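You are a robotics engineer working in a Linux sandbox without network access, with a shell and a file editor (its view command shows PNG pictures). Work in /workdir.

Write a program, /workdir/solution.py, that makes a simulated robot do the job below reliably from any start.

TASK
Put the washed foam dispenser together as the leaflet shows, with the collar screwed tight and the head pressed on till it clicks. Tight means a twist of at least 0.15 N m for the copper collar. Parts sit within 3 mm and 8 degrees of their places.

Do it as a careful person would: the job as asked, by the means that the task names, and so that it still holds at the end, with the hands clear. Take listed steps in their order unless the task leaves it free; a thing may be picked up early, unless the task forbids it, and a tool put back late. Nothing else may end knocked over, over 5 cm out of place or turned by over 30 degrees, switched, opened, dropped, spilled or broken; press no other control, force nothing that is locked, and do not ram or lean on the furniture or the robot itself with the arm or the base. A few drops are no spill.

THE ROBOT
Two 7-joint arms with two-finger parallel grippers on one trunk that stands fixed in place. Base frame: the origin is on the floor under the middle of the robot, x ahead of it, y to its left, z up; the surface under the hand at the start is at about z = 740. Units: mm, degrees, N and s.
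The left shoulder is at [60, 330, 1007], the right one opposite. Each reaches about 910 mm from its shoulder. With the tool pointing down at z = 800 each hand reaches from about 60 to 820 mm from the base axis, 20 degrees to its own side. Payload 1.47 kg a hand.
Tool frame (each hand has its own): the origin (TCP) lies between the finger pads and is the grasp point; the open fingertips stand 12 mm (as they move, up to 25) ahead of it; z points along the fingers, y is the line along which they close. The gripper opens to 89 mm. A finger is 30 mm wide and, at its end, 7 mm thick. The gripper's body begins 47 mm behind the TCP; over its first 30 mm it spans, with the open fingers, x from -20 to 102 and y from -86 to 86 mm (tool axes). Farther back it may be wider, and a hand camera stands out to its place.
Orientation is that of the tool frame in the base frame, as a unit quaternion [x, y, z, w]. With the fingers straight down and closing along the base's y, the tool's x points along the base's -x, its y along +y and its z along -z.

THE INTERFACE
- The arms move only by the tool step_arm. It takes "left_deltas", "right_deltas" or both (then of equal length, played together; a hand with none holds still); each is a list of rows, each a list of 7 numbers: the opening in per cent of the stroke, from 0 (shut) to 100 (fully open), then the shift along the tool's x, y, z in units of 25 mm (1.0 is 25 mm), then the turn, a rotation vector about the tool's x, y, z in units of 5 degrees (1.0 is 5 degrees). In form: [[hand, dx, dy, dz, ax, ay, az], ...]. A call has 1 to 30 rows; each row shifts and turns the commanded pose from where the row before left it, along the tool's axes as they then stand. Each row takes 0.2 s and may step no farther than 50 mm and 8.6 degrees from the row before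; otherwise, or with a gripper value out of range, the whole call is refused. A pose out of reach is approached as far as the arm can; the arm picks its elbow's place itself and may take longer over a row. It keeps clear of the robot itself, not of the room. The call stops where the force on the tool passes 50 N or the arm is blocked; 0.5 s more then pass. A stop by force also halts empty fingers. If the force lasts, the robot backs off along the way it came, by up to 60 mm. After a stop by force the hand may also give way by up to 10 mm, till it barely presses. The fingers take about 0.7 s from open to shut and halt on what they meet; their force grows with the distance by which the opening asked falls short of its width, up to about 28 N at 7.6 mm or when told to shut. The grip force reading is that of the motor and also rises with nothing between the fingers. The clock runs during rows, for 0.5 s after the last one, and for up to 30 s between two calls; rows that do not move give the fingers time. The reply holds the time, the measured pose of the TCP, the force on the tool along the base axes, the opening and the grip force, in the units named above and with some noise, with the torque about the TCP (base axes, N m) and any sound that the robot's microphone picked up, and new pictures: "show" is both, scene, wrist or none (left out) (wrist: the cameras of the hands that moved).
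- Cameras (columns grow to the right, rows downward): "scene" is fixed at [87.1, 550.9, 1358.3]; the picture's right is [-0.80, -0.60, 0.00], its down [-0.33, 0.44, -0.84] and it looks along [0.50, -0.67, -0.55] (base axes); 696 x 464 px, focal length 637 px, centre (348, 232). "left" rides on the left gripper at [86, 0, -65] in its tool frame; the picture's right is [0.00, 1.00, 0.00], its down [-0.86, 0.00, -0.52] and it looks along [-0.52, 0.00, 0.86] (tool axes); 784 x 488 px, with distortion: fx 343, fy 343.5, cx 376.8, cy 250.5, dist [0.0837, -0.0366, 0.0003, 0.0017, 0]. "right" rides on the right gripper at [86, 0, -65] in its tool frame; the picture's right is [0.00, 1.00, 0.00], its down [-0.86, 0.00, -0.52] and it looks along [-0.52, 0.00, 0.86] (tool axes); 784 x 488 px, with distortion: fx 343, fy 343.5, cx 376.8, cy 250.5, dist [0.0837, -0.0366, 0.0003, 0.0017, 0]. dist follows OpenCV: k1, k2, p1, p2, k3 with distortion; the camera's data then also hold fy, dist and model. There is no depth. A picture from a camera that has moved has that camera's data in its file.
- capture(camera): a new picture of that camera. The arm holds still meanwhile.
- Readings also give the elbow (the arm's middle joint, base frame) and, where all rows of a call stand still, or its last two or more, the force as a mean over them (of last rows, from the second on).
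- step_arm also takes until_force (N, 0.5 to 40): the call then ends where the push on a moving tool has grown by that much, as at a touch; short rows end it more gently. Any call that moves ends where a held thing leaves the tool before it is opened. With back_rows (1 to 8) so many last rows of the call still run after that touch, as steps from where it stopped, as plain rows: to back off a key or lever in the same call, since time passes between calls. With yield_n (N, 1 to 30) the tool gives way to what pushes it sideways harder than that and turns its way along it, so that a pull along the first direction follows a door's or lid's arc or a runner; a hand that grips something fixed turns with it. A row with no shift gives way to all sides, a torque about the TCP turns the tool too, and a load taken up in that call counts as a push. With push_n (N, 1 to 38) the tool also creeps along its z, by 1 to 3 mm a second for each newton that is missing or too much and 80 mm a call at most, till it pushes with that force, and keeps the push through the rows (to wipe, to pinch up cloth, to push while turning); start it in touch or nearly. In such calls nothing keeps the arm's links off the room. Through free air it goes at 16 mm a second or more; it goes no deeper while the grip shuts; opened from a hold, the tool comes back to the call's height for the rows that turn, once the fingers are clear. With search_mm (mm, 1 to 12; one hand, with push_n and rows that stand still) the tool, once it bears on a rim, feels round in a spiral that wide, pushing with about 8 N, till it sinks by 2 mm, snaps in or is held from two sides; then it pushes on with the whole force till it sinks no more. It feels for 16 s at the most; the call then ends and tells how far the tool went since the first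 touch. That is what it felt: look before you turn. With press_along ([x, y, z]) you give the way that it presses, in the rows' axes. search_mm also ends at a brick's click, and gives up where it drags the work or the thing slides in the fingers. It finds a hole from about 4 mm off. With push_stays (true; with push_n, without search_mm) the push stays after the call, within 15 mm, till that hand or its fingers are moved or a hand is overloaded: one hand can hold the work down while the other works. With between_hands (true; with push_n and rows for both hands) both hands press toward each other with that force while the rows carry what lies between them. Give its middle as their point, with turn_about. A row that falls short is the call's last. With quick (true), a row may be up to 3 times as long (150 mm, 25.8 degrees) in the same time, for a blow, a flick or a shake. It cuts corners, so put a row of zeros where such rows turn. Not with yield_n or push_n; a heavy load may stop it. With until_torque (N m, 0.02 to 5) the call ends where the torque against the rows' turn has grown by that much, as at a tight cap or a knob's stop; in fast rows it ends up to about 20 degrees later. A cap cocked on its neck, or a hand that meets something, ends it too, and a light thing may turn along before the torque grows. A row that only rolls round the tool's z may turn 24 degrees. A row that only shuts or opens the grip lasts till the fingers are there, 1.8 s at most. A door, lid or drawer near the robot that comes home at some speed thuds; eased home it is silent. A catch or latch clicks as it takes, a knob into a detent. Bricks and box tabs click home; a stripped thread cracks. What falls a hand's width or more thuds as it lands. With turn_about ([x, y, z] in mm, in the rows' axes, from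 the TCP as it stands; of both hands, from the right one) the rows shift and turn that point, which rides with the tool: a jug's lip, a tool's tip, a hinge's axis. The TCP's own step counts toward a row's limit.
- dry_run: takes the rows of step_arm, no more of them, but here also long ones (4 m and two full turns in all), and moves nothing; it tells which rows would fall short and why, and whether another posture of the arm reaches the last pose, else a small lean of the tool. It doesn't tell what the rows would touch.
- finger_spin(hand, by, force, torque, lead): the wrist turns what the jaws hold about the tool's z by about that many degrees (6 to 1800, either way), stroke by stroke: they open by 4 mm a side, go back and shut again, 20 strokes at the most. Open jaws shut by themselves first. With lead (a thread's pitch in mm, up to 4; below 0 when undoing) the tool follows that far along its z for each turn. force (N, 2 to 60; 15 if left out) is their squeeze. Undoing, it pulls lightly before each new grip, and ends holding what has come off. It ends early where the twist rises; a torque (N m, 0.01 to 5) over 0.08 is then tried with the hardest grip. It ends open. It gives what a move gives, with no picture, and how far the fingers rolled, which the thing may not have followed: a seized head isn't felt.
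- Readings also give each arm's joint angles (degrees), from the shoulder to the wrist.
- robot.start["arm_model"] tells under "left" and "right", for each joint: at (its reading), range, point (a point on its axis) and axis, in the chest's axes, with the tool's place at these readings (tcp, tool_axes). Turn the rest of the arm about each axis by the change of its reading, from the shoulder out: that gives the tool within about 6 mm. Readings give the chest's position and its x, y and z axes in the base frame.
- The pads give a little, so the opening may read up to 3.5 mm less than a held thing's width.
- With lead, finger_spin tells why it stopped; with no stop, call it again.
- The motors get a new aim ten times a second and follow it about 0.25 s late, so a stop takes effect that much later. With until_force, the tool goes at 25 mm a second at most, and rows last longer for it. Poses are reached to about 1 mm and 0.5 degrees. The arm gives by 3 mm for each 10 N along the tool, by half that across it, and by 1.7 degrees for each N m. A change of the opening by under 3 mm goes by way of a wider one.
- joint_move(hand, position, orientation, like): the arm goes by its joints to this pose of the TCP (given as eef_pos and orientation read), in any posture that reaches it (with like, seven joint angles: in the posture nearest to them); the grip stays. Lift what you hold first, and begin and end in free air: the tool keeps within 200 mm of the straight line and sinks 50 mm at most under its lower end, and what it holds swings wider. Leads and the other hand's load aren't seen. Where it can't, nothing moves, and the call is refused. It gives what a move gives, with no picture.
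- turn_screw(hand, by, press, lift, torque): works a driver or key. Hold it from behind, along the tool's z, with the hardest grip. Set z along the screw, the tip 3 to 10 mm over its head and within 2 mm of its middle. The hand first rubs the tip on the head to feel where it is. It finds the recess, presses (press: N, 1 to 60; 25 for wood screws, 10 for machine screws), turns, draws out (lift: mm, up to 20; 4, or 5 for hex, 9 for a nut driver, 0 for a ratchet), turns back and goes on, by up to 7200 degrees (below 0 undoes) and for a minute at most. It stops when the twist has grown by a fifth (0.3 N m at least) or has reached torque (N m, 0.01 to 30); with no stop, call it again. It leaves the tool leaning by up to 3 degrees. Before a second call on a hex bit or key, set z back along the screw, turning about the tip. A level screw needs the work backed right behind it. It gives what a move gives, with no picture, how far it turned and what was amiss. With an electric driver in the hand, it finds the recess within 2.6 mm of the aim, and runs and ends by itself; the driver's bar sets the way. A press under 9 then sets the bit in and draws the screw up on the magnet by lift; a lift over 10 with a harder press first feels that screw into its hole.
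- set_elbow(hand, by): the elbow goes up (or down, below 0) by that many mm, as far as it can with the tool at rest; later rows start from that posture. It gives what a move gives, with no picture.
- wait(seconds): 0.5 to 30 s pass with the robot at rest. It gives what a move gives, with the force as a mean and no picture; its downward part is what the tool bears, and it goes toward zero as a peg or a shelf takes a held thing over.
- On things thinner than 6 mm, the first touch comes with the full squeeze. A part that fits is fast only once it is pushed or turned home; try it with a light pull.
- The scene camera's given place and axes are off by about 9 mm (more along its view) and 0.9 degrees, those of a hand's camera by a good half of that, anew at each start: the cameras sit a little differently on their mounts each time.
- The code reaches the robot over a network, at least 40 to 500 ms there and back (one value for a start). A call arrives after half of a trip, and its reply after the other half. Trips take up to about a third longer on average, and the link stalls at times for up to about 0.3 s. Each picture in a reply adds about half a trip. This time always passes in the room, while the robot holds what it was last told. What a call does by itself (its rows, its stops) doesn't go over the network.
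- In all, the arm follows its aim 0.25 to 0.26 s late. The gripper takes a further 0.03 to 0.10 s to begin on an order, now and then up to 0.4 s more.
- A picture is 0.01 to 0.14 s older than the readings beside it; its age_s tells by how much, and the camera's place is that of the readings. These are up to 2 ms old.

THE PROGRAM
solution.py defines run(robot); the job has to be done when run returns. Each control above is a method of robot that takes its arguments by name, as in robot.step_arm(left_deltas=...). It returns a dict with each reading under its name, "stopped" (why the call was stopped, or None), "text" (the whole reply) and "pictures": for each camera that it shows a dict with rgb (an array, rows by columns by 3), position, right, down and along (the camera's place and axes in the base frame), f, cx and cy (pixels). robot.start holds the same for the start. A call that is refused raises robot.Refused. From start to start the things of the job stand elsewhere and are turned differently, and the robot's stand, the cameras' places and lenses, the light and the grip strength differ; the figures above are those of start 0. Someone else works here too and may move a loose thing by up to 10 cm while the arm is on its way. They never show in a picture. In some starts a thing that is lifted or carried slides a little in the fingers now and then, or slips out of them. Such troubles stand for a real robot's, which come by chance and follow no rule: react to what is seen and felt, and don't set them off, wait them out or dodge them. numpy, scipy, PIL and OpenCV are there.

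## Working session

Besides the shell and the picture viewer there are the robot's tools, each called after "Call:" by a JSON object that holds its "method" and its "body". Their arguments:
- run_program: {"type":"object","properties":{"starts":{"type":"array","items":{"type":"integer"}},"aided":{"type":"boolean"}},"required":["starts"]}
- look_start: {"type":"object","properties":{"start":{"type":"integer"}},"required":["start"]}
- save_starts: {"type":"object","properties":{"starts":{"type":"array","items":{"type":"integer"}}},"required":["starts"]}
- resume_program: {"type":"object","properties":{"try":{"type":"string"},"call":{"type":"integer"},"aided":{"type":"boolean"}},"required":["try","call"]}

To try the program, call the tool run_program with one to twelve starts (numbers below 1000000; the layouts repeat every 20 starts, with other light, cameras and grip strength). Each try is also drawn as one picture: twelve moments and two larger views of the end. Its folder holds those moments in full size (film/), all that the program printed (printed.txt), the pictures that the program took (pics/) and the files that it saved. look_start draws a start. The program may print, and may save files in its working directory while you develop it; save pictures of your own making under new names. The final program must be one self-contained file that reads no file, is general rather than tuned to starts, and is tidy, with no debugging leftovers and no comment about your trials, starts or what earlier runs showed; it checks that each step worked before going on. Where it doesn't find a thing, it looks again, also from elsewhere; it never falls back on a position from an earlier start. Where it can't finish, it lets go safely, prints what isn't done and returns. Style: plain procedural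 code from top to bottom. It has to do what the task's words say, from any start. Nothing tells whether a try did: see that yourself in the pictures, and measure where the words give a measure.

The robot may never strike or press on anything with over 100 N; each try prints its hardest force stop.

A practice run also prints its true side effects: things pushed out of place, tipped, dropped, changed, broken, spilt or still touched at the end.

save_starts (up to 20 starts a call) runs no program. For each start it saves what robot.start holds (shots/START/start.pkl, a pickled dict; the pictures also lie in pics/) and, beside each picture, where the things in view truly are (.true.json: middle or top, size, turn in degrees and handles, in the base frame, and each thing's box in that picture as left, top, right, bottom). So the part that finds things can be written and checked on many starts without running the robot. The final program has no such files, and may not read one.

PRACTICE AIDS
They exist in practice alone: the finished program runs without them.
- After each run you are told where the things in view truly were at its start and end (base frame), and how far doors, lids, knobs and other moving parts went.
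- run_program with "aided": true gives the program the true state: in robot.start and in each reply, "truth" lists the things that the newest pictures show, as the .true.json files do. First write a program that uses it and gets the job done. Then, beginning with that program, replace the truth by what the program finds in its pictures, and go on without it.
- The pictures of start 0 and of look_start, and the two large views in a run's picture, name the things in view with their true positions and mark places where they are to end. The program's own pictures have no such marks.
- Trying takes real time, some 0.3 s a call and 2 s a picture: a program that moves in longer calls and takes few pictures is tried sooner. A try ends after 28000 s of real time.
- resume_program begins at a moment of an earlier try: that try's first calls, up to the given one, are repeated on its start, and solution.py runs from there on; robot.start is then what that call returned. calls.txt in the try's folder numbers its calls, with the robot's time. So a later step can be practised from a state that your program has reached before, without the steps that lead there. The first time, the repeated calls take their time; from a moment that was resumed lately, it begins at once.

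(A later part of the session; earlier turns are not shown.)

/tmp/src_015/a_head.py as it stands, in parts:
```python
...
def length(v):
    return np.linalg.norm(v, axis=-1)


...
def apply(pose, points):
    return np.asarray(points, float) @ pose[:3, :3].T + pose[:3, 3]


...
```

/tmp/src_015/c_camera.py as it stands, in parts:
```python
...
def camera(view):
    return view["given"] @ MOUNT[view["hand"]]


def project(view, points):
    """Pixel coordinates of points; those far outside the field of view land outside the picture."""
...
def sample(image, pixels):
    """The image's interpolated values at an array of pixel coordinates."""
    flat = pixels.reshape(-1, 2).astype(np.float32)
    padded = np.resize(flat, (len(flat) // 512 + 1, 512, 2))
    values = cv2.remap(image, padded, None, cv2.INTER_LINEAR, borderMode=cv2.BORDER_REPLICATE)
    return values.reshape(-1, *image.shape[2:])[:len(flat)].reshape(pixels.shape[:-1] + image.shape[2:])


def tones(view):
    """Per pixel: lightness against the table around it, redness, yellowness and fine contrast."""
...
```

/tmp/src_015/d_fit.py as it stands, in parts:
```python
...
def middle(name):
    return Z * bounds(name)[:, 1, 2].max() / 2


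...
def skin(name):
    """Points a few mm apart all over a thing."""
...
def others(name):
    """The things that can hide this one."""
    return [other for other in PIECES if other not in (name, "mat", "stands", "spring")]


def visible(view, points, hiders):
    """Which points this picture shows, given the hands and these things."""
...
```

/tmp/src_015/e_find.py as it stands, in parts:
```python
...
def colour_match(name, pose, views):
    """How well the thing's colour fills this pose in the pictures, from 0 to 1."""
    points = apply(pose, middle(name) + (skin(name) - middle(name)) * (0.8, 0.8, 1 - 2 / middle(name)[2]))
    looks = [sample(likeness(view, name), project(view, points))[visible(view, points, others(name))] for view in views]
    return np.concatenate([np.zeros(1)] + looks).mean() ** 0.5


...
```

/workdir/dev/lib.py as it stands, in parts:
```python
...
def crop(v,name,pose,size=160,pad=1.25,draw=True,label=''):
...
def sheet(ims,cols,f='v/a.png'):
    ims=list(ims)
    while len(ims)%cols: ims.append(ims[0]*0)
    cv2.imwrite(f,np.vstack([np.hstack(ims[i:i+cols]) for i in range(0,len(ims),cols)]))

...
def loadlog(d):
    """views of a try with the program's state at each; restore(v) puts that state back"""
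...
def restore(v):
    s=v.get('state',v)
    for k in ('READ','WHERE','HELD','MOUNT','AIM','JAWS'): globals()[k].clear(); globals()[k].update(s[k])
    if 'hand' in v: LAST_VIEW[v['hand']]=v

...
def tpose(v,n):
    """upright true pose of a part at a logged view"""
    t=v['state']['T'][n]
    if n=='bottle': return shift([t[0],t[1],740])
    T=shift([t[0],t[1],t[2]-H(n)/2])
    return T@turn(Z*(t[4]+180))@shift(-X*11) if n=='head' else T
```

```bash
cd /workdir && ls runs | tail -15; for d in runs/015*; do echo "== $d"; grep -A0 -E "press_head|PRESS_HEAD|ON_BOTTLE \(head|LOWER" $d/debug.txt | tail -12 | cut -c1-230 | grep -v "LOWER" | head -9; done | head -90
```

```text
013_start6
013_start9
014_start10
015_start40
015_start41
015_start42
015_start43
015_start44
015_start45
015_start46
015_start47
015_start48
015_start49
015_start51
015_start55
== runs/015_start40
  #423 t1010 park<press_head r [ 240.8 -520.  1059.9] F [0.9 0.4 0.2] T -0.01 0.0 w 89.0 
  #424 t1013 press_head<click_head l [561.3  68.  999.6] F [-1.  -0.5  0.6] T -0.02 0.02 w 88.7 
  #425 t1015 set_jaws<press_head l [ 560.8   68.3 1000.5] F [0.2 0.1 0. ] T 0.04 0.02 w 0.0 
  #426 t1016 press_head<click_head l [560.6  68.4 960. ] F [-0.3 -0.2  0.1] T -0.01 0.01 w 0.0 
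  #427 t1020 press_head<click_head l [561.5  68.4 953. ] F [0.7 0.7 2.1] T -0.01 0.02 w 0.0 stopped in row 13 (left hand): FORCE | spring(561,69,840,1) piston(562,68,881,1) screen(562,68,902,4) head(558,58,912,1,65)
  #428 t1023 press_head<click_head l [563.5  67.8 953.4] F [ 0.2 -0.2  2.5] T 0.01 0.02 w 0.0 stopped in row 12 (left hand): FORCE | spring(561,68,840,1) piston(563,68,881,2) screen(563,68,902,6) head(559,58,912,2,65)
  #429 t1027 press_head<click_head l [567.9  66.8 952.9] F [-0.5 -0.1  0.9] T 0.01 -0.01 w 0.0 stopped in row 17 (left hand): FORCE | rod(561,68,845,0) piston(562,68,881,1) screen(562,68,902,4) collar(562,68,867,0,-177) head(557,5
  #430 t1032 press_head<click_head l [575.2  65.9 952.6] F [ 0.2 -0.3  3.7] T 0.03 0.01 w 0.0 stopped in row 23 (left hand): FORCE | bottle(562,67,802,0,21) rod(562,67,845,1) spring(561,67,840,1) piston(562,67,881,3) screen(564,67
  #431 t1035 press_head<click_head l [572.8  66.4 998.7] F [ 0.7 -0.6  0.9] T 0.03 -0.01 w 0.0 | piston(561,67,881,1) screen(562,67,902,5) head(558,58,912,3,65)
== runs/015_start41
  #305 t640 park<press_head r [ 238.8 -519.8 1059.9] F [1.  0.1 0. ] T 0.0 0.03 w 88.5 
  #306 t643 press_head<click_head l [ 443.2  207.3 1001.5] F [0.4 0.6 0. ] T -0.01 0.01 w 88.8 
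  #307 t644 set_jaws<press_head l [ 443.6  206.8 1001.4] F [ 0.1 -0.2  0.1] T -0.03 -0.02 w 0.0 
  #308 t646 press_head<click_head l [443.3 207.1 960.2] F [-0.2  0.  -0.6] T -0.01 0.05 w 0.0 
  #309 t649 press_head<click_head l [444.7 206.7 953.6] F [ 0.   0.5 -0.5] T -0.01 0.01 w 0.0 stopped in row 12 (left hand): FORCE | rod(443,208,845,0) piston(443,208,881,0) head(433,210,913,7,-15)
  #310 t652 press_head<click_head l [446.8 205.1 953.7] F [-0.1 -0.7  0.6] T -0.02 0.01 w 0.0 stopped in row 10 (left hand): FORCE | head(433,210,912,4,-15)
  #311 t655 press_head<click_head l [451.5 203.5 953.3] F [0.4 0.  3.4] T -0.01 -0.03 w 0.0 stopped in row 14 (left hand): FORCE | rod(443,208,845,1) piston(443,208,881,1) screen(442,208,902,5) head(432,210,912,2,-15)
  #312 t660 press_head<click_head l [458.6 198.1 952.1] F [-1.2 -0.1  5.3] T -0.02 0.01 w 0.0 stopped in row 19 (left hand): FORCE | bottle(443,208,803,0,68) barrel(444,208,814,0) rod(444,208,845,0) piston(445,208,882,4) screen(44
  #313 t662 press_head<click_head l [456.1 199.6 999.3] F [ 0.   0.5 -0.1] T 0.01 -0.02 w 0.0 | bottle(443,208,802,0,68) barrel(443,208,814,0) rod(443,208,845,0) piston(443,209,881,1) screen(443,208,902,6) collar(443,208,867,0,-12
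== runs/015_start42
--
--
--
--
--
--
== runs/015_start43
== runs/015_start44
  #329 t714 park<press_head r [ 240.1 -520.3 1060.6] F [-0.6  0.1  0.3] T -0.01 0.0 w 88.5 
  #330 t716 press_head<click_head l [ 582.5  155.1 1000.6] F [0.  0.1 0.8] T 0.0 0.02 w 88.6 
  #331 t717 set_jaws<press_head l [ 582.1  155.1 1000.1] F [ 0.5 -0.6  0.7] T 0.04 0.01 w 0.3 
  #332 t719 press_head<click_head l [582.4 156.1 959.9] F [0.1 0.  0.3] T -0.02 -0.01 w 0.3 
  #333 t722 press_head<click_head l [582.8 154.7 953.6] F [-0.6 -0.5  0.4] T 0.0 -0.01 w 0.3 stopped in row 12 (left hand): FORCE | bottle(581,156,802,0,80) spring(580,156,840,0) piston(580,156,881,0) screen(580,156,902,3) collar(
  #334 t725 press_head<click_head l [583.  154.9 952.9] F [ 0.6 -0.2  1.6] T -0.03 0.02 w 0.3 stopped in row 13 (left hand): FORCE | spring(581,155,840,0) piston(581,156,881,0) screen(581,156,902,3) head(582,167,912,0,-97)
  #335 t728 press_head<click_head l [586.  154.3 953.5] F [-1.3  0.6  4. ] T 0.01 0.01 w 0.3 stopped in row 16 (left hand): FORCE | bottle(581,155,803,1,80) barrel(582,155,814,1) rod(582,155,845,1) spring(582,155,840,1) piston(583
  #336 t733 press_head<click_head l [593.  153.1 955. ] F [-0.7  0.4  5.6] T -0.01 0.01 w 0.3 stopped in row 21 (left hand): FORCE | bottle(585,155,804,3,80) barrel(585,155,815,3) rod(587,154,846,3) spring(587,154,841,3) piston(59
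  #337 t736 press_head<click_head l [590.5 153.1 999.9] F [-0.3 -0.3 -0.5] T 0.0 0.02 w 0.3 | bottle(581,155,802,0,80) barrel(582,155,814,0) rod(582,155,845,1) spring(582,155,840,1) piston(581,156,881,1) screen(581,156,902,2) coll
== runs/015_start45
  #337 t834 park<press_head r [ 239.7 -520.1 1060.4] F [ 0.9  0.8 -1.2] T 0.01 -0.02 w 88.8 
  #338 t836 press_head<click_head l [ 489.9  254.3 1001. ] F [-0.4  1.   0.4] T -0.01 0.02 w 88.3 
  #339 t838 set_jaws<press_head l [ 490.3  254.1 1001.1] F [ 0.   0.9 -0.2] T -0.02 -0.01 w 0.0 
  #340 t840 press_head<click_head l [489.6 254.8 960.6] F [ 0.4 -0.2  0.2] T -0.02 -0.02 w 0.0 
  #341 t843 press_head<click_head l [491.1 253.3 954.5] F [ 0.8  0.3 -0.6] T 0.01 0.0 w 0.0 stopped in row 11 (left hand): FORCE | rod(487,256,845,1) piston(487,256,881,2) screen(488,256,902,7) head(501,252,910,9,166)
  #342 t846 press_head<click_head l [493.  254.4 953.5] F [-1.2  0.4 -0.2] T -0.02 0.0 w 0.0 stopped in row 11 (left hand): FORCE | piston(488,256,881,3) screen(489,256,902,9) head(501,253,910,11,166)
  #343 t850 press_head<click_head l [499.2 252.5 953.3] F [ 0.1  0.2 -0.4] T -0.01 0.0 w 0.0 stopped in row 14 (left hand): FORCE | piston(487,256,881,2) screen(489,256,902,7) head(501,252,910,9,165)
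  #344 t855 press_head<click_head l [508.2 251.  950.8] F [0.2 0.3 0.6] T -0.01 0.01 w 0.0 stopped in row 21 (left hand): FORCE | bottle(487,256,802,0,-165) barrel(487,256,814,0) piston(488,256,881,3) screen(489,256,902,8) head(50
  #345 t858 press_head<click_head l [ 504.5  251.3 1001.8] F [ 0.7  0.1 -0.8] T -0.01 0.0 w 0.0 
== runs/015_start46
--
--
--
--
--
ON_BOTTLE (head) -> None 
--
ON_BOTTLE (head) -> None 
== runs/015_start47
  #319 t755 park<press_head r [ 239.9 -519.4 1059.4] F [-0.5 -0.5  0.3] T 0.04 -0.03 w 89.0 
  #320 t757 press_head<click_head l [ 521.9  185.7 1001.1] F [ 0.  -0.8 -0.1] T -0.02 0.03 w 88.4 
  #321 t759 set_jaws<press_head l [ 522.3  185.8 1001.3] F [0.  0.3 0. ] T -0.02 -0.02 w 0.0 
  #322 t760 press_head<click_head l [521.6 184.4 961.9] F [-0.1 -0.7 -1. ] T 0.03 0.0 w 0.0 
  #323 t764 press_head<click_head l [522.8 185.8 954.5] F [-0.2  0.   0.2] T 0.0 -0.01 w 0.0 stopped in row 12 (left hand): FORCE | rod(520,186,845,1) spring(520,186,840,1) piston(520,186,881,1) screen(520,185,902,5) head(529,178,
  #324 t767 press_head<click_head l [522.8 185.6 953.3] F [ 0.  -0.6  0.4] T -0.01 -0.05 w 0.0 stopped in row 12 (left hand): FORCE | screen(520,186,902,3) head(527,179,912,1,137)
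  #325 t771 press_head<click_head l [524.8 185.2 953.2] F [-2.2  0.2  2.8] T -0.03 0.01 w 0.0 stopped in row 15 (left hand): FORCE | bottle(520,186,803,0,-19) rod(520,186,845,0) spring(521,186,840,0) piston(521,185,881,0) screen(5
  #326 t776 press_head<click_head l [532.3 184.6 953.2] F [0.9 0.1 3.5] T 0.0 -0.01 w 0.0 stopped in row 20 (left hand): FORCE | bottle(520,186,802,0,-18) rod(520,186,845,1) spring(521,186,840,1) piston(519,186,881,2) screen(519,1
  #327 t779 press_head<click_head l [ 529.7  185.4 1000.5] F [-0.1  0.1 -0.5] T -0.06 0.0 w 0.0 | rod(520,186,845,0) spring(521,185,840,0) piston(521,185,881,0) screen(521,185,902,3) head(529,178,912,0,137)
== runs/015_start48
  #334 t697 park<press_head r [ 240.3 -519.7 1060.2] F [ 0.6 -0.4  0.7] T -0.01 0.03 w 88.9 
  #335 t701 press_head<click_head l [ 509.   191.4 1000.6] F [-0.4 -0.5  0.1] T 0.02 -0.01 w 88.7 
  #336 t702 set_jaws<press_head l [ 509.4  191.4 1000.7] F [-0.3  0.5  0.2] T 0.0 0.04 w 0.0 
  #337 t704 press_head<click_head l [509.5 190.6 960.4] F [ 0.2 -0.9 -0.5] T 0.01 0.04 w 0.0 
  #338 t707 press_head<click_head l [510.7 191.3 952.8] F [-0.3 -0.1  1. ] T 0.0 0.01 w 0.0 stopped in row 12 (left hand): FORCE | piston(510,192,881,1) head(510,181,912,1,90)
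  #339 t710 press_head<click_head l [512.9 190.3 953.1] F [-0.2  0.3  2.9] T 0.0 0.01 w 0.0 stopped in row 11 (left hand): FORCE | spring(510,193,840,1) screen(511,192,902,4) head(511,181,911,2,90)
  #340 t713 press_head<click_head l [518.1 188.7 952.9] F [-0.5  0.5  2.8] T -0.01 0.0 w 0.0 stopped in row 14 (left hand): FORCE | bottle(510,193,803,0,115) spring(509,193,840,1) piston(510,192,881,2) screen(510,191,902,4) head(5
  #341 t718 press_head<click_head l [527.1 186.2 951.3] F [1.1 1.  2.9] T -0.01 -0.02 w 0.0 stopped in row 21 (left hand): FORCE | bottle(510,193,802,0,115) spring(509,193,840,0) piston(510,192,881,4) screen(511,191,902,8) head(51
  #342 t721 press_head<click_head l [ 523.   187.7 1000.3] F [ 0.9 -0.2  0.3] T -0.05 -0.02 w 0.0 | rod(510,193,845,0) piston(510,192,881,3) screen(511,191,902,6) head(512,179,911,9,90)
== runs/015_start49
  #305 t770 set_jaws<press_head l [ 505.8  375.7 1007. ] F [0.  0.5 0.2] T 0.0 0.01 w 0.0 
  #306 t772 press_head<click_head l [504.9 374.3 964.8] F [-1.2  0.6  0. ] T -0.01 -0.01 w 0.0 
  #307 t776 press_head<click_head l [507.3 375.6 953. ] F [ 0.7 -0.3  1.2] T 0.01 -0.03 w 0.0 heard: snap stopped in row 17 (left hand): FORCE | screen(506,376,902,3) head(495,379,912,0,-17)
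  #308 t780 press_head<click_head l [510.1 375.1 953. ] F [ 0.2 -0.6  2.7] T -0.01 0.04 w 0.0 stopped in row 11 (left hand): FORCE | screen(507,376,902,4) head(496,379,912,0,-17)
  #309 t783 press_head<click_head l [515.7 373.5 952.9] F [-0.2 -0.5  3.8] T 0.01 -0.04 w 0.0 stopped in row 15 (left hand): FORCE | rod(507,377,845,1) spring(506,377,840,1) piston(507,376,881,2) screen(508,376,902,5) head(497,379
  #310 t788 press_head<click_head l [523.5 370.7 950.6] F [-1.6 -4.2 39.1] T 0.08 0.01 w 0.0 | bottle(507,377,803,0,-8) barrel(507,377,814,0) piston(509,377,882,6) screen(511,376,902,11) collar(508,377,867,0,38) head(503,378,914,1
  #311 t792 press_head<click_head l [500.6 378.8 981.6] F [0.  0.4 0.5] T 0.0 -0.01 w 0.0 | bottle(507,377,802,0,-8) barrel(506,377,814,0) rod(506,377,845,1) piston(506,377,881,1) screen(507,376,902,5) collar(507,377,867,0,38) hea
PRESS_HEAD () -> False 
--
== runs/015_start51
--
--
```

```bash
cd /workdir && cat dev/mock.py | head -150
```

```text
# kinematic mock of the robot: runs the whole job with perfect vision, to test planning and routing
exec(open('/workdir/dev/lib.py').read())
import traceback
PIC=json.load(open('/workdir/start0/pics/000_left.json')); PIC['rgb']=np.zeros((488,784,3),np.uint8)
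class Mock:
    class Refused(Exception): pass
    def __init__(s,start):
        s.q={h:np.array(start[h+'_joint angles']) for h in HANDS}; s.T={h:skeleton(h,s.q[h])[0] for h in HANDS}; s.w={h:88.7 for h in HANDS}; s.n=0; s.turn=0; s.warn=[]; s.width=0
    def rep(s,**k):
        r=dict(stopped=None,text='click',time_s=0)
        for h in HANDS: r.update({h+'_eef_pos':s.T[h][:3,3],h+'_orientation':Rotation.from_matrix(s.T[h][:3,:3]).as_quat(),h+'_gripper_width':s.w[h],h+'_joint angles':s.q[h],h+'_torque':[0,0,.3*(s.turn>1080 and s.w[h]<50)],h+'_ft_force':[0,0,0],h+'_mean force':[0,0,0]})
        r.update(k); return r
    def wait(s,seconds): return s.rep()
    def capture(s,camera):
        C=s.T[camera]@NOM; return dict(pictures={camera:dict(PIC,position=C[:3,3],right=C[:3,0],down=C[:3,1],along=C[:3,2])})
    def joint_move(s,hand,position,orientation,like):
        s.n+=1; s.q[hand]=np.array(like); T=shift(position); T[:3,:3]=Rotation.from_quat(orientation).as_matrix(); s.T[hand]=T; return s.rep()
    def step_arm(s,left_deltas=None,right_deltas=None,**k):
        h='left' if left_deltas else 'right'; rows=left_deltas or right_deltas; assert len(rows)<=30
        for r in rows:
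            r=np.array(r); s.T[h]=s.T[h]@shift(r[1:4]*25)@turn(r[4:]*5)
            q,c=posture(h,s.T[h],s.q[h])
            if c==np.inf or abs(q-s.q[h]).max()>35 and abs(q[1])>3: s.warn.append('reach%s%s:'%(s.q[h].astype(int),q.astype(int) if c<np.inf else '')+sys._getframe(3).f_code.co_name+'/'+sys._getframe(4).f_code.co_name)
            if c<np.inf: s.q[h]=q
            w=r[0]*.887
            if w==0 and s.w[h]!=0 and s.width is not None: w=s.w[h] if getattr(s,'shut'+h,0) else s.width if s.width!='screw' else (47.3 if s.T[h][2,2]<-.97 else 60)
            setattr(s,'shut'+h,r[0]==0); s.w[h]=w
            if 'until_torque' in k:
                s.turn+=r[6]*5
                if s.turn>1080: return s.rep(stopped='torque')
        o=arm_at(OTHER[h],s.T[OTHER[h]],s.w[OTHER[h]],s.q[OTHER[h]]); g=min(*hand_gaps(s.T[h],s.w[h],o) if s.T[h][2,3]>840 else (40,),ball_gap(skeleton(h,s.q[h])[1],o))
        if g<6: s.warn.append('near%d%s:'%(g,'' if g>4 else np.r_[hand_gaps(s.T[h],s.w[h],o),s.T[OTHER[h]][2,3]].round())+sys._getframe(3).f_code.co_name+'/'+sys._getframe(4).f_code.co_name)
        return s.rep()
def layout(k):
    for d in SURV:
        if int(d.split('start')[1])%20==k%20: return pickle.load(open('/workdir/dev/cache/F_'+os.path.basename(d)+'.pkl','rb'))
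    T={}
    for f in glob.glob('/workdir/shots/%d/**/*.true.json'%(k%20),recursive=True):
        j=json.load(open(f))
        for t in (j if isinstance(j,list) else j['things']): T[NAMES.get(t['name'])]=t
    W={n:true_pose(n,dict(T[n],tilt=T[n]['tilt']*(n=='barrel'))) for n in RESTS}
    W['stands']=W['mat']; L=T.get('leaflet')
    if L: W['leaflet']=shift([*L['centre'][:2],740])@turn(Z*(L['yaw']+90))@shift(-X*94)@turn(Y*29)
    return W
slid=lambda n,v,slack=3:(WHERE[n],.6)
follow_bottle=lambda v,d:True
measure_held=lambda *a:None
def on_bottle(r,n,d,v):
    WHERE[n]=seat(n,COLLAR_HOME if n=='collar' and R.turn else None); return 0
find_bottle=lambda *a:None
locate=lambda n,v:[]
def fit(name,pose,*a,**k): return seat(name,COLLAR_HOME if name=='collar' and R.turn else None),np.full(50,.6)
def likeness(v,n): return np.ones((488,784),np.float32)
def first_look(r): survey(r); WHERE.update(W0)
_pick=pick_up
def pick_up(r,n,w):
    r.width=w['width']; OUT.append('%s%.0f%s%d'%(n[:2],w['cost'],w['hand'][0],round(np.degrees(np.arctan2(w['grasp'][2,0],-w['grasp'][2,2]))))); x=_pick(r,n,w); r.width=0; return x
_ps=plan_screwing
def plan_screwing(*a):
    w=_ps(*a); R.width='screw'; OUT.append('[%s %.1f]'%(w['hand'][0],w['cost'])); return w
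_print=print
print=lambda *a,**k:OUT.append(a[0] if 'Not' in a[0] else 'ok')
_route=route
def route(*a):
    try: return _route(*a)
    except RuntimeError:
        pickle.dump((a,dict(READ=dict(READ),WHERE=dict(WHERE),HELD=dict(HELD),MOUNT=dict(MOUNT),AIM=dict(AIM),JAWS=dict(JAWS))),open('/tmp/route%d.pkl'%k,'wb')); raise
for k in map(int,sys.argv[1:]):
    W0=layout(k); WHERE.clear(); HELD.clear(); OUT=[]; t=time.time()
    if k>=20:
        g=np.random.default_rng(k)
        for n in ('bottle','spring','piston','screen','collar','head'):
            WHERE.update(W0)
            for _ in range(50):
                p=shift(np.r_[unit(g.normal(size=2))*g.uniform(40,100),0])@W0[n]
                if k>=40 and n!='bottle': p=shift(p[:3,3]*(1,1,0))@resting(n,*RESTS[n][g.integers(len(RESTS[n]))],g.uniform(0,360))
                e=(abs(apply(inverse(W0['mat']),p[:3,3])[:2])-(80,130)).max(); p=shift(Z*(740+5*(e<0)-lowest(n,p)))@p
                if abs(e)>32 and cdist(apply(p,skin(n)[::5])[:,:2],things(n,'mat')[:,:2]).min()>12 and p[0,3]>250: W0[n]=p; break
        WHERE.clear()
    R=Mock(pickle.load(open('/workdir/shots/%d/start.pkl'%(k%20),'rb'))); R.start=R.rep(pictures={h:R.capture(h)['pictures'][h] for h in HANDS})
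    try: run(R)
    except Exception as e: OUT.append('FAIL %r %s'%(e,[(f.name,f.lineno) for f in traceback.extract_tb(e.__traceback__)][2:]))
    _print(k,*OUT,'jm',R.n,'t',round(time.time()-t),*sorted(set(R.warn)),flush=True)
```

```bash
cd /workdir && for s in 45 41; do d=runs/015_start$s; echo == $s; n=$(grep -n "PLAN (head" $d/debug.txt | head -1 | cut -d: -f1); sed -n "$n,\$p" $d/debug.txt | head -42 | grep -vE "park<|look_at<" | sed 's/ T [-0-9.]* [-0-9.]*//; s/stopped in row/row/; s/(left hand)//' | cut -c1-250; done; sed -n 1,60p dev/lib.py
```

```text
== 45
PLAN (head None) -> {cost:0.43 hand:left grasp:<[ 8.4  0.8 43.2] z[-19.5  -1.9 -53.8]> width:30.50 gape:48.50} 
  #278 t678 pick_up<bring l [333.1 229.9 987.8] F [ 0.  -0.4 -0.2] w 88.8 
  #279 t680 pick_up<bring l [345.4 192.1 837.9] F [-1.   0.4  0.4] w 88.8 
  #280 pic l 
SLID (head) -> (<[335.2 193.7 739.4] z[-0.  -0.  57.3]> 0.52) 
  #281 t682 set_jaws<pick_up l [345.3 192.2 837.8] F [-0.7 -0.7 -0.5] w 48.9 
  #282 t685 pick_up<bring l [345.5 192.8 782.7] F [-0.1 -0.1  0.9] w 48.9 
  #283 t687 set_jaws<pick_up l [345.5 192.8 782.7] F [-0.1  0.1 -0.3] w 31.5 
  #284 t689 lift<pick_up l [343.7 191.4 842.1] F [ 0.9  0.2 -0.4] w 31.5 | head(345,190,817,0,166)
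PICK_UP (head) -> True 
  #285 t691 carry<bring l [331.5 229.  992.5] F [-0.2  0.2 -0.9] w 31.5 | head(333,228,967,0,166)
  #286 t693 carry<bring l [495.2 256.1 977.9] F [ 0.6 -0.2 -0.1] w 31.5 | head(497,255,952,0,165)
  #287 pic l  head(497,255,953,0,165)
  #291 pic r 
FOLLOW_BOTTLE () -> True 
MEASURE_HELD (left) -> None <[ 7.  -1.1 41.6] z[-19.6   0.  -53.8]> at <[487.7 258.4 936.6] z[ 0.   0.  57.3]>
  #292 t706 insert<bring l [494.7 255.2 962.4] F [-0.2  0.1 -0.1] w 31.5 | head(496,254,937,0,165)
  #293 pic l 
  #294 pic r 
FOLLOW_BOTTLE () -> True 
MEASURE_HELD (left) -> None <[ 6.3 -0.7 41.5] z[-19.6   0.  -53.8]> at <[487.2 257.4 921.3] z[ 0.   0.  57.3]>
  #295 t709 insert<bring l [496.2 255.4 961.5] F [ 0.2 -0.2 -0.3] w 31.5 | head(498,254,936,0,165)
  #296 t712 lift<lower l [495.5 256.1 945.1] F [ 0.6 -0.4 -0.5] w 31.5 row 10 : FORCE | piston(486,257,882,1) screen(486,257,902,2) head(497,255,919,0,165)
  #297 t729 lower<insert l [496.6 255.3 941.5] F [-0.3  0.   3.3] w 31.5 the left tool went since the first touch: [0.8, -0.4, -2.6] | bottle(486,257,803,0,-166) rod(487,257,845,0) spring(486,257,840,1) piston(487,257,881,1) screen(487,257,902,3) col
LOWER (left 30.50) -> True 
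INSERT (left 30.50) -> True 
  #298 t730 set_jaws<let_go l [496.8 255.5 939.6] F [0.4 0.  0.5] w 41.6 | bottle(486,257,802,0,-166) spring(486,257,840,0) piston(487,257,881,0) head(497,254,916,0,166)
  #299 t732 lift<let_go l [498.1 253.4 984.1] F [-0.5  0.3  0.2] w 41.6 
  #300 t734 set_jaws<let_go l [498.1 253.5 984. ] F [ 0.4  0.3 -0.5] w 58.4 
  #301 pic l 
  #302 pic r 
FOLLOW_BOTTLE () -> True 
ON_BOTTLE (head) -> -0.79 
  #306 t746 press_head<click_head l [ 498.   253.8 1054.6] F [-0.6 -0.3 -0.6] w 58.4 
== 41
PLAN (head None) -> {cost:0.02 hand:left grasp:<[ 0.  -0.  44.6] z[ -0.    0.  -57.3]> width:30.50 gape:48.50} 
  #252 t509 pick_up<bring l [ 403.2 -214.9  838.6] F [ 0.5 -1.  -0.4] w 88.8 
  #253 pic l 
SLID (head) -> (<[ 403.9 -215.6  739.5] z[-0.   0.  57.3]> 0.56) 
  #254 t511 set_jaws<pick_up l [ 403.9 -214.9  839.1] F [ 0.1 -0.1 -0.2] w 48.9 
  #255 t514 pick_up<bring l [ 403.8 -215.1  784.9] F [ 0.5 -0.2  0.5] w 48.9 
  #256 t516 set_jaws<pick_up l [ 403.8 -215.   784.8] F [-0.1  0.  -0.3] w 31.7 
  #257 t518 lift<pick_up l [ 403.9 -215.1  844.2] F [ 0.1  1.2 -0.1] w 31.7 | head(395,-209,816,0,-34)
PICK_UP (head) -> True 
  #258 t520 carry<bring l [441.8 209.2 979.4] F [-0.1 -0.4 -0.5] w 31.7 | head(431,212,952,0,-15)
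  #259 pic l  head(432,212,952,0,-15)
  #262 pic r 
FOLLOW_BOTTLE () -> True 
MEASURE_HELD (left) -> None <[ 0.7 -0.9 43.7] z[  0.    0.  -57.3]> at <[442.5 209.4 935.9] z[ 0.  -0.  57.3]>
  #263 t529 insert<bring l [441.2 206.7 964.2] F [0.1 0.7 0.3] w 31.7 | head(431,209,936,0,-15)
  #264 pic l  head(431,209,937,0,-15)
  #265 pic r 
FOLLOW_BOTTLE () -> True 
MEASURE_HELD (left) -> None <[ 0.9  0.2 43.5] z[  0.    0.  -57.3]> at <[442.2 206.2 921.3] z[ 0.  -0.  57.3]>
  #266 t531 insert<bring l [441.3 208.  964.5] F [ 0.1  0.  -0.3] w 31.7 | head(431,211,937,0,-15)
  #267 t533 lift<lower l [441.6 207.2 947.3] F [-0.3  0.5  0.2] w 31.7 row 10 : FORCE | piston(442,207,882,1) screen(441,207,903,5) head(431,210,919,0,-15)
  #268 t551 lower<insert l [442.1 207.1 944. ] F [ 1.  -0.3  4. ] w 31.7 the left tool went since the first touch: [0.0, -0.1, -2.3] | rod(442,208,845,0) piston(442,207,881,0) screen(442,207,902,4) head(432,210,916,0,-16)
LOWER (left 30.50) -> True 
INSERT (left 30.50) -> True 
  #269 t552 set_jaws<let_go l [442.3 207.  942.8] F [-0.1 -0.9  0. ] w 40.9 | piston(442,208,881,1) screen(442,208,902,4) head(431,211,916,1,-16)
  #270 t554 lift<let_go l [442.4 206.6 987.3] F [-0.2 -0.2  0.3] w 40.9 
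  #271 t555 set_jaws<let_go l [442.4 206.6 987.3] F [ 0.1 -0.1 -0.2] w 58.3 
  #272 pic l 
  #273 pic r 
FOLLOW_BOTTLE () -> True 
ON_BOTTLE (head) -> -1.37 
  #276 t563 press_head<click_head l [ 442.5  206.1 1057.8] F [-0.8  0.4  0.5] w 58.3 
  #277 t566 press_head<click_head l [ 441.9  207.5 1007.1] F [ 0.3 -0.9  1. ] w 58.3 
  #278 t568 set_jaws<press_head l [ 442.1  207.5 1007.3] F [ 0.   0.9 -0.8] w 0.0 
  #279 t569 press_head<click_head l [442.  206.8 966.1] F [ 0.3 -0.5  0. ] w 0.0 
  #280 t573 press_head<click_head l [443.2 206.9 953.2] F [ 0.5 -0.4  0.9] w 0.0 heard: snap row 16 : FORCE | screen(441,208,902,5) head(431,211,911,1,-16)
import glob,json,pickle,os,sys,time
for _f in sorted(glob.glob('/workdir/src/*.py')): exec(compile(open(_f).read(),_f,'exec'))
MOUNT.update({h:np.eye(4) for h in HANDS})
np.set_printoptions(suppress=True,precision=2,linewidth=200)
NOM=np.eye(4); NOM[:3,:3]=np.array([[0,1,0],[-.8551,0,-.5185],[-.5185,0,.8551]]).T; NOM[:3,3]=[86,0,-65.2]
NAMES={'stoneware dispenser':'bottle','pump barrel':'barrel','valve rod':'rod','pump spring':'spring','pump piston':'piston','foam screen':'screen','copper collar':'collar','foamer head':'head','small silicone mat':'mat','foam dispenser leaflet':'leaflet'}
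def setread(h,T,w):
    READ[h+'_eef_pos']=T[:3,3]; READ[h+'_orientation']=Rotation.from_matrix(T[:3,:3]).as_quat(); READ[h+'_gripper_width']=w
def loadview(f,w=88.7):
    j=json.load(open(f.replace('.png','.json'))); j['rgb']=cv2.imread(f)[...,::-1].copy()
    h='left' if 'left' in f else 'right'
    HELD.clear()
    for k in HANDS: setread(k,shift([0,0,3000]),w)
    v=make_view(h,j); v['hands'][h]=(v['given']@inverse(NOM),w); v['file']=f
    return v
def loadrun(d):
    return [loadview(f) for f in sorted(glob.glob(d+'/pics/*.png')) if 'scene' not in f]
def survey_truth(d):
    T={}
    for r in pickle.load(open(d+'/log.pkl','rb')):
        for t in (r['truth'] if isinstance(r,dict) else r): T[NAMES.get(t['name'],t['name'])]=t
    return T
SURV=sorted(glob.glob('/workdir/runs/01[01]_*'))
def calibrated(d):
    V=loadrun(d); c='/workdir/dev/cache/'+os.path.basename(d)+'.pkl'
    if not os.path.exists(c):
        os.makedirs('/workdir/dev/cache',exist_ok=True)
        for h in HANDS: MOUNT[h]=np.eye(4)
        P=calibrate(V[:10]); pickle.dump((dict(MOUNT),P),open(c,'wb'))
    m,P=pickle.load(open(c,'rb')); MOUNT.update(m)
    return V,P
def six(T): return np.r_[T[:3,3],np.degrees(Rotation.from_matrix(T[:3,:3]).as_rotvec())]
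def H(name): return bounds(name)[:,1,2].max()
def true_pose(name,t):
    c=np.array(t['centre'],float)
    if name=='barrel' and t['tilt']>80: return shift(c)@turn(Z*(t['yaw']-90))@turn(X*90)@shift(-Z*59)
    if name=='mat': return shift([c[0],c[1],740])@turn(Z*(t['yaw']+90))
    if t['tilt']>1: return None
    T=shift([c[0],c[1],t["foot_top_z"][0]])@turn(Z*(t["yaw"]+180))
    return T@shift(-X*11) if name=='head' else T
def crop(v,name,pose,size=160,pad=1.25,draw=True,label=''):
    px=project(v,apply(pose,np.concatenate(PIECES[name]))); c=(px.min(0)+px.max(0))/2; r=max((px.max(0)-px.min(0)).max()/2*pad,14); s=size/2/r
    M=np.array([[s,0,size/2-s*c[0]],[0,s,size/2-s*c[1]]])
    im=cv2.warpAffine(v['rgb'][...,::-1],M,(size,size),flags=cv2.INTER_CUBIC)
    if draw:
        p,n=outline(name,pose,v)
        for q in (project(v,p)-c)*s+size/2:
            x,y=int(round(q[0])),int(round(q[1]))
            if 0<=x<size and 0<=y<size: im[y,x]=(255,0,255) if name in('screen','mat','barrel') else (0,255,0)
    if label: cv2.putText(im,label,(2,11),0,.36,(0,255,255),1)
    return im
def sheet(ims,cols,f='v/a.png'):
    ims=list(ims)
    while len(ims)%cols: ims.append(ims[0]*0)
    cv2.imwrite(f,np.vstack([np.hstack(ims[i:i+cols]) for i in range(0,len(ims),cols)]))

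def truth_all(d):
    """fitted poses started from the truth (cached)"""
    V,P=calibrated(d); c='/workdir/dev/cache/W_'+os.path.basename(d)+'.pkl'
    if not os.path.exists(c):
```

```bash
cd /workdir && for s in 40 41 44 45 47 48 49; do d=runs/015_start$s; echo == $s; grep -B2 -m1 "heard: snap" $d/debug.txt | sed 's/ T [-0-9.]* [-0-9.]*//; s/stopped in row/row/; s/(left hand)//; s/press_head<click_head//' | cut -c1-250; done; ls runs/015_start41; grep -i -E "head|screen" runs/015_start41/*.txt -l; tail -30 runs/015_start41/calls.txt | cut -c1-200 | tail -3
```

```text
== 40
  #393 t926 set_jaws<press_head l [ 561.1   69.4 1006.7] F [ 0.4  0.  -0.8] w 0.2 
  #394 t928  l [560.5  69.4 966.8] F [0.3 0.1 0.3] w 0.2 
  #395 t932  l [561.1  69.  953. ] F [-0.5 -0.6  0.7] w 0.2 heard: snap row 15 : FORCE | rod(561,69,845,1) spring(561,69,840,1) piston(561,68,881,1) screen(561,68,902,2) head(556,58,912,0,60)
== 41
  #278 t568 set_jaws<press_head l [ 442.1  207.5 1007.3] F [ 0.   0.9 -0.8] w 0.0 
  #279 t569  l [442.  206.8 966.1] F [ 0.3 -0.5  0. ] w 0.0 
  #280 t573  l [443.2 206.9 953.2] F [ 0.5 -0.4  0.9] w 0.0 heard: snap row 16 : FORCE | screen(441,208,902,5) head(431,211,911,1,-16)
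== 44
  #296 t626 set_jaws<press_head l [ 580.6  156.1 1006.9] F [0.  0.9 0.8] w 0.0 
  #297 t627  l [581.8 156.7 966.2] F [ 0.6 -0.4 -0.7] w 0.0 
  #298 t631  l [582.3 156.  953.6] F [-0.5  0.3  0.3] w 0.0 heard: snap row 17 : FORCE | piston(581,157,881,1) screen(581,157,902,2) head(584,168,911,2,-104)
== 45
  #308 t751 set_jaws<press_head l [ 487.1  257.1 1006.5] F [ 0.1 -0.3  0.5] w 0.0 
  #309 t752  l [484.7 257.7 966.9] F [-0.2 -0.5 -0.2] w 0.0 
  #310 t756  l [488.8 256.9 953.4] F [0.7 0.6 0.7] w 0.0 heard: snap row 14 : FORCE | spring(486,257,840,1) piston(487,257,881,1) head(498,254,911,1,166)
== 47
  #289 t671  l [518.2 186.6 967.6] F [ 0.2  0.7 -0.4] w 0.1 
  #290 t674  l [519.5 185.4 958. ] F [-0.6 -0.1 -0.1] w 0.1 row 12 : FORCE | screen(520,187,902,3) head(527,179,916,1,137)
  #291 t678  l [519.6 185.4 953. ] F [-1.2  0.9  1. ] w 0.1 heard: snap row 15 : FORCE | piston(519,187,881,0) head(527,179,912,0,137)
== 48
  #303 t624 set_jaws<press_head l [ 507.6  190.3 1007. ] F [ 1.1 -1.2  0.6] w 0.1 
  #304 t626  l [507.6 191.  967.3] F [ 0.  -0.1 -0.9] w 0.1 
  #305 t629  l [508.8 189.8 953.1] F [ 0.8 -0.1  1.4] w 0.1 heard: snap row 14 : FORCE | rod(509,193,845,1) spring(509,193,840,1) piston(510,193,881,1) screen(510,193,902,4) head(510,182,912,1,90)
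== 49
  #305 t770 set_jaws<press_head l [ 505.8  375.7 1007. ] F [0.  0.5 0.2] w 0.0 
  #306 t772  l [504.9 374.3 964.8] F [-1.2  0.6  0. ] w 0.0 
  #307 t776  l [507.3 375.6 953. ] F [ 0.7 -0.3  1.2] w 0.0 heard: snap row 17 : FORCE | screen(506,376,902,3) head(495,379,912,0,-17)
calls.txt
debug.txt
film
film.png
log.pkl
pics
printed.txt
solution.py
runs/015_start41/debug.txt
319 673.5 s capture
320 677.6 s joint_move
321 680.2 s joint_move
```

```bash
cd /workdir && sed -n 60,200p dev/lib.py; cat dev/teval.py; grep -h -o "heard: [a-z ,]*" runs/01[345]*/debug.txt | sort | uniq -c
```

```text
    if not os.path.exists(c):
        T=survey_truth(d if '002_' not in d else '/workdir/runs/011_start20'); WHERE.clear(); W={}
        for n in PIECES:
            t=dict(T[n])
            if t['tilt']<20: t['tilt']=0
            p=true_pose(n,t)
            if p is not None: W[n]=fit(n,p,V,(2,2,3,7,7,5*(n in('head','mat'))))[0] if n in('collar','piston','head') else fit(n,p,V,(1,1,1,1,1,0))[0]
        pickle.dump(W,open(c,'wb'))
    return V,P,pickle.load(open(c,'rb'))

def loadlog(d):
    """views of a try with the program's state at each; restore(v) puts that state back"""
    L=pickle.load(open(d+'/log.pkl','rb')); fs=[f for f in sorted(glob.glob(d+'/pics/*.png')) if 'scene' not in f]; V=[]
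    for f in fs:
        v=loadview(f); n=int(os.path.basename(f).split('_')[0]); v['n']=n
        V.append(v)
    rest=[v for v in V if v['n']>0]
    for v,(c,h,s) in zip(rest,L):
        v['state']=s; v['call']=c; restore(v); v['hands']={k:(tool(k),opening(k)) for k in HANDS}; v['held']={n:AIM[k]@w for k,(n,w) in HELD.items()}
    for v in V: v.setdefault('call',0)
    return V,L
def restore(v):
    s=v.get('state',v)
    for k in ('READ','WHERE','HELD','MOUNT','AIM','JAWS'): globals()[k].clear(); globals()[k].update(s[k])
    if 'hand' in v: LAST_VIEW[v['hand']]=v

def drawhand(v,P,w,im=None):
    im=v['rgb'][...,::-1].copy() if im is None else im
    for b in hand_boxes(w):
        c=grid(*b.T)
        for i in range(8):
            for k in (1,2,4):
                if not i&k:
                    q=project(v,apply(P,np.linspace(c[i],c[i|k],8))); cv2.polylines(im,[np.int32(q*16)],False,(0,255,0),1,cv2.LINE_AA,4)
    return im

def tpose(v,n):
    """upright true pose of a part at a logged view"""
    t=v['state']['T'][n]
    if n=='bottle': return shift([t[0],t[1],740])
    T=shift([t[0],t[1],t[2]-H(n)/2])
    return T@turn(Z*(t[4]+180))@shift(-X*11) if n=='head' else T
# offline: hover measurement, on_bottle and find_bottle against the truth
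exec(open('/workdir/dev/lib.py').read())
import re
np.set_printoptions(precision=1)
coil_seen=lambda r:True
mode=sys.argv[1]; ORDER=list(SEATS)
def snap(v,done,off=(1,-1,0)):
    b=tpose(v,'bottle'); WHERE['bottle']=shift(off)@b
    for n in done: WHERE[n]=seat(n,111 if n=='collar' else None)
_s=sighted; S=[]
def sighted(n,p,vs,*a,**k):
    r=_s(n,p,vs,*a,**k); S.append((n,r[0],r[1].mean(),len(r[1]),colour_match(n,r[0],vs))); return r
for d in sys.argv[2:]:
    V,L=loadlog(d); txt=open(d+'/debug.txt').read(); C={v['call']:v for v in V}; calls=sorted(C); out=[]
    prev=lambda c:calls[calls.index(c)-1]
    if mode in('hover','moved'):
        for m in re.finditer(r'#(\d+) pic[^\n]*\n(SLID \(bottle|FOLLOW_BOTTLE)[^\n]*\n(FIT|MEASURE)_HELD',txt):
            vs=[C[prev(int(m[1]))],C[int(m[1])]]; restore(vs[1]); h=list(HELD)[0]; n=HELD[h][0]; done=ORDER[:ORDER.index(n)]; snap(vs[1],done); T=vs[1]['state']['T']; S.clear()
            if mode=='moved':
                r=[]
                for far in (1,10,20,35):
                    snap(vs[1],done,apply(turn(Z*int(m[1])*far),X*far)); ok=follow_bottle(vs,done); r.append('%s%d%s'%('+'*int(ok),100*S[-1][2]*S[-1][4],'' if length((S[-1][1]-tpose(vs[1],'bottle'))[:2,3])<3 else '!'))
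                out.append(n[:2]+'/'.join(r)); continue
            ok=follow_bottle(vs,done); measure_held(h,vs); host=S[-1][0]
            c=apply(held_pose(h),middle(n)); tc=apply(tpose(vs[1],n),middle(n))
            out.append('%s%s[%.1f %.1f %.1f]%s'%(n[:2],'' if ok else '!',*((c[:2]-WHERE['bottle'][:2,3])-(tc[:2]-T[host][:2])),c[2]-tc[2],'t%.0f/%d'%(tilt_of(held_pose(h)),T[n][3]) if tilt_of(held_pose(h))>1 else ''))
    if mode=='on':
        for m in re.finditer(r'#(\d+) pic[^\n]*\n(?:SLID \(bottle|FOLLOW_BOTTLE)[^\n]*\n(?!FIT_HELD|MEASURE)',txt):
            k=re.search(r'ON_BOTTLE \((\w+)|(PLAN|FIND|hold_bottle)',txt[m.end():])
            if not k or not k[1]: continue
            n=k[1]; vs=[C[prev(int(m[1]))],C[int(m[1])]]; restore(vs[1]); done=ORDER[:ORDER.index(n)]; snap(vs[1],done); T=vs[1]['state']['T']; S.clear()
            hh=on_bottle(None,n,done,vs); best=lambda:max(S[3:] or S,key=lambda s:(s[2]*s[4]-SURE)*s[3]); b=best(); su=S[2][2]*S[2][4]; neg=''
            if n!='head' and hh is not None and hh<4:
                S.clear(); on_bottle(None,ORDER[len(done)+1],done+[n],vs); neg=' x%d'%(100*max(s[2]*s[4] for s in S[3:]))
            out.append('%s %s(%d*%d b%d%s)'%(n[:2],'None' if hh is None else '%.1f'%(hh-(tpose(vs[1],n)[2,3]-seat(n)[2,3])),100*b[2],100*b[4],100*su,neg))
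    if mode=='find':
        for m in re.finditer(r'#(\d+) pic[^\n]*\n(FIND \(mat[^\n]*\n)?FIND \(bottle',txt):
            i=calls.index(int(m[1])); vs=[C[c] for c in calls[i-7:i+1]]; restore(vs[-1])
            if m[2]: MOUNT.update(C[calls[i+1]]['state']['MOUNT'])
            p,su=find('bottle',vs); out.append('none' if p is None else '%.0f(%.2f z%.0f)'%(length(p[:2,3]-vs[-1]['state']['T']['bottle'][:2]),su,p[2,3]-740))
    print(d[-2:],*out,flush=True)
      7 heard: snap stopped in row 
      3 heard: thud stopped 
      1 heard: thud, thud stopped 
```

```bash
cd /workdir && export OMP_NUM_THREADS=1 OPENBLAS_NUM_THREADS=1; grep -n "heard: thud" runs/01[345]*/debug.txt | cut -c1-260; cat > dev/headtone.py <<'E'
exec(open('/workdir/dev/lib.py').read())
ims=[]
for d in sorted(glob.glob('/workdir/runs/015*')):
    if not os.path.exists(d+'/log.pkl'): continue
    V,L=loadlog(d); rows=[]
    for v in V:
        if 'state' not in v or 'head' not in v['state']['T'] or 'stands' not in v['state']['WHERE']: continue
        restore(v)
        if v['state']['T']['head'][3]>4: continue
        p=tpose(v,'head'); 
        if length(camera(v)[:3,3]-p[:3,3])>300: continue
        pts=apply(p,middle('head')+(skin('head')-middle('head'))*.75); vis=visible(v,pts,others('head'))
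        if vis.mean()<.6: continue
        t=sample(tones(v),project(v,pts[vis])); cm=colour_match('head',p,[v])
        rows.append((cm,v['call'],np.percentile(t[:,:3],[20,50,80],axis=0).T,crop(v,'head',p,110,draw=False,label='%s %d %.2f'%(d[-2:],v['call'],cm)))); v['maps'].clear()
    rows.sort(key=lambda r:r[0])
    print(d[-2:],len(rows),'cm',np.array([r[0] for r in rows])[[0,len(rows)//4,len(rows)//2,-1]] if rows else '')
    for r in rows[:2]: print('   ',r[1],*r[2]); ims.append(r[3])
sheet(ims,10)
E
python3 dev/headtone.py
```

```text
runs/013_start27/debug.txt:37:  #25 t62 travel<carry<bring r [526.1 -87.9 992.6] F [-0.8 -0.2 -0.1] T 0.0 -0.03 w 0.0 heard: thud, thud stopped (right hand): the held thing left the tool | barrel(539,-55,757,82,-36)
runs/013_start4/debug.txt:284:  #193 t431 travel<carry<bring l [606.9 105.1 961.1] F [1.7 3.3 1.2] T -0.01 0.04 w 0.0 heard: thud stopped (left hand): the held thing left the tool | collar(463,-60,761,180,102)
runs/015_start40/debug.txt:256:  #180 t405 carry<bring l [ 544.4   -6.7 1004.2] F [0.6 2.1 1.1] T 0.02 -0.02 w 0.1 heard: thud stopped (left hand): the held thing left the tool | collar(460,-84,769,90,59)
runs/015_start40/debug.txt:291:  #208 t483 put_down<bring r [400.8  34.3 967.4] F [-0.6 -0.1  0.8] T -0.01 0.03 w 0.2 heard: thud stopped (right hand): the held thing left the tool | collar(402,-13,756,180,116)
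40 10 cm [0.52 0.86 0.9  0.97]
    387 [-0.76 -0.4   0.01] [0.14 0.19 0.26] [0.12 0.15 0.2 ]
    127 [-0.59 -0.29  1.07] [0.1  0.15 0.22] [0.05 0.1  0.19]
41 5 cm [0.66 0.7  0.91 0.97]
    264 [-0.84 -0.53  0.04] [0.1  0.13 0.2 ] [0.04 0.07 0.18]
    259 [-0.89 -0.59 -0.04] [0.1  0.13 0.2 ] [0.03 0.06 0.18]
42 11 cm [0.38 0.41 0.44 0.87]
    294 [-0.42  0.28  0.79] [0.08 0.09 0.22] [0.05 0.06 0.19]
    315 [-0.44  0.38  0.91] [0.08 0.09 0.22] [0.04 0.05 0.18]
44 10 cm [0.63 0.79 0.85 0.95]
    283 [-0.45 -0.27 -0.08] [0.14 0.16 0.18] [0.14 0.16 0.18]
    278 [-0.49 -0.35 -0.15] [0.15 0.17 0.19] [0.14 0.17 0.19]
45 13 cm [0.79 0.86 0.93 0.96]
    124 [-0.54 -0.37 -0.06] [0.12 0.13 0.17] [0.07 0.09 0.13]
    287 [-1.14 -0.54 -0.11] [0.1  0.11 0.15] [0.05 0.06 0.1 ]
46 23 cm [0.2  0.85 0.92 0.98]
    193 [-0.15  0.14  0.9 ] [0.11 0.17 0.24] [0.11 0.17 0.25]
    131 [-0.72 -0.26  0.16] [0.06 0.07 0.09] [-0.01  0.    0.01]
47 12 cm [0.68 0.84 0.89 0.98]
    275 [-1.13 -0.77  0.39] [0.1  0.12 0.2 ] [0.05 0.06 0.13]
    269 [-1.27 -0.81  0.29] [0.1  0.12 0.19] [0.05 0.06 0.11]
48 9 cm [0.73 0.89 0.91 0.92]
    332 [-0.69 -0.3   0.15] [0.07 0.1  0.17] [-0.01  0.02  0.1 ]
    316 [-0.69 -0.34  0.13] [0.07 0.13 0.17] [-0.    0.03  0.11]
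49 6 cm [0.64 0.71 0.73 0.76]
    288 [-0.68 -0.33 -0.03] [0.13 0.17 0.29] [0.11 0.15 0.28]
    293 [-0.69 -0.37 -0.12] [0.13 0.18 0.3 ] [0.11 0.15 0.29]
51 2 cm [0.83 0.83 0.86 0.86]
    96 [-0.89 -0.67  0.03] [0.09 0.13 0.17] [0.03 0.06 0.1 ]
    68 [-0.79 -0.58 -0.11] [0.1  0.11 0.15] [0.03 0.04 0.07]
```

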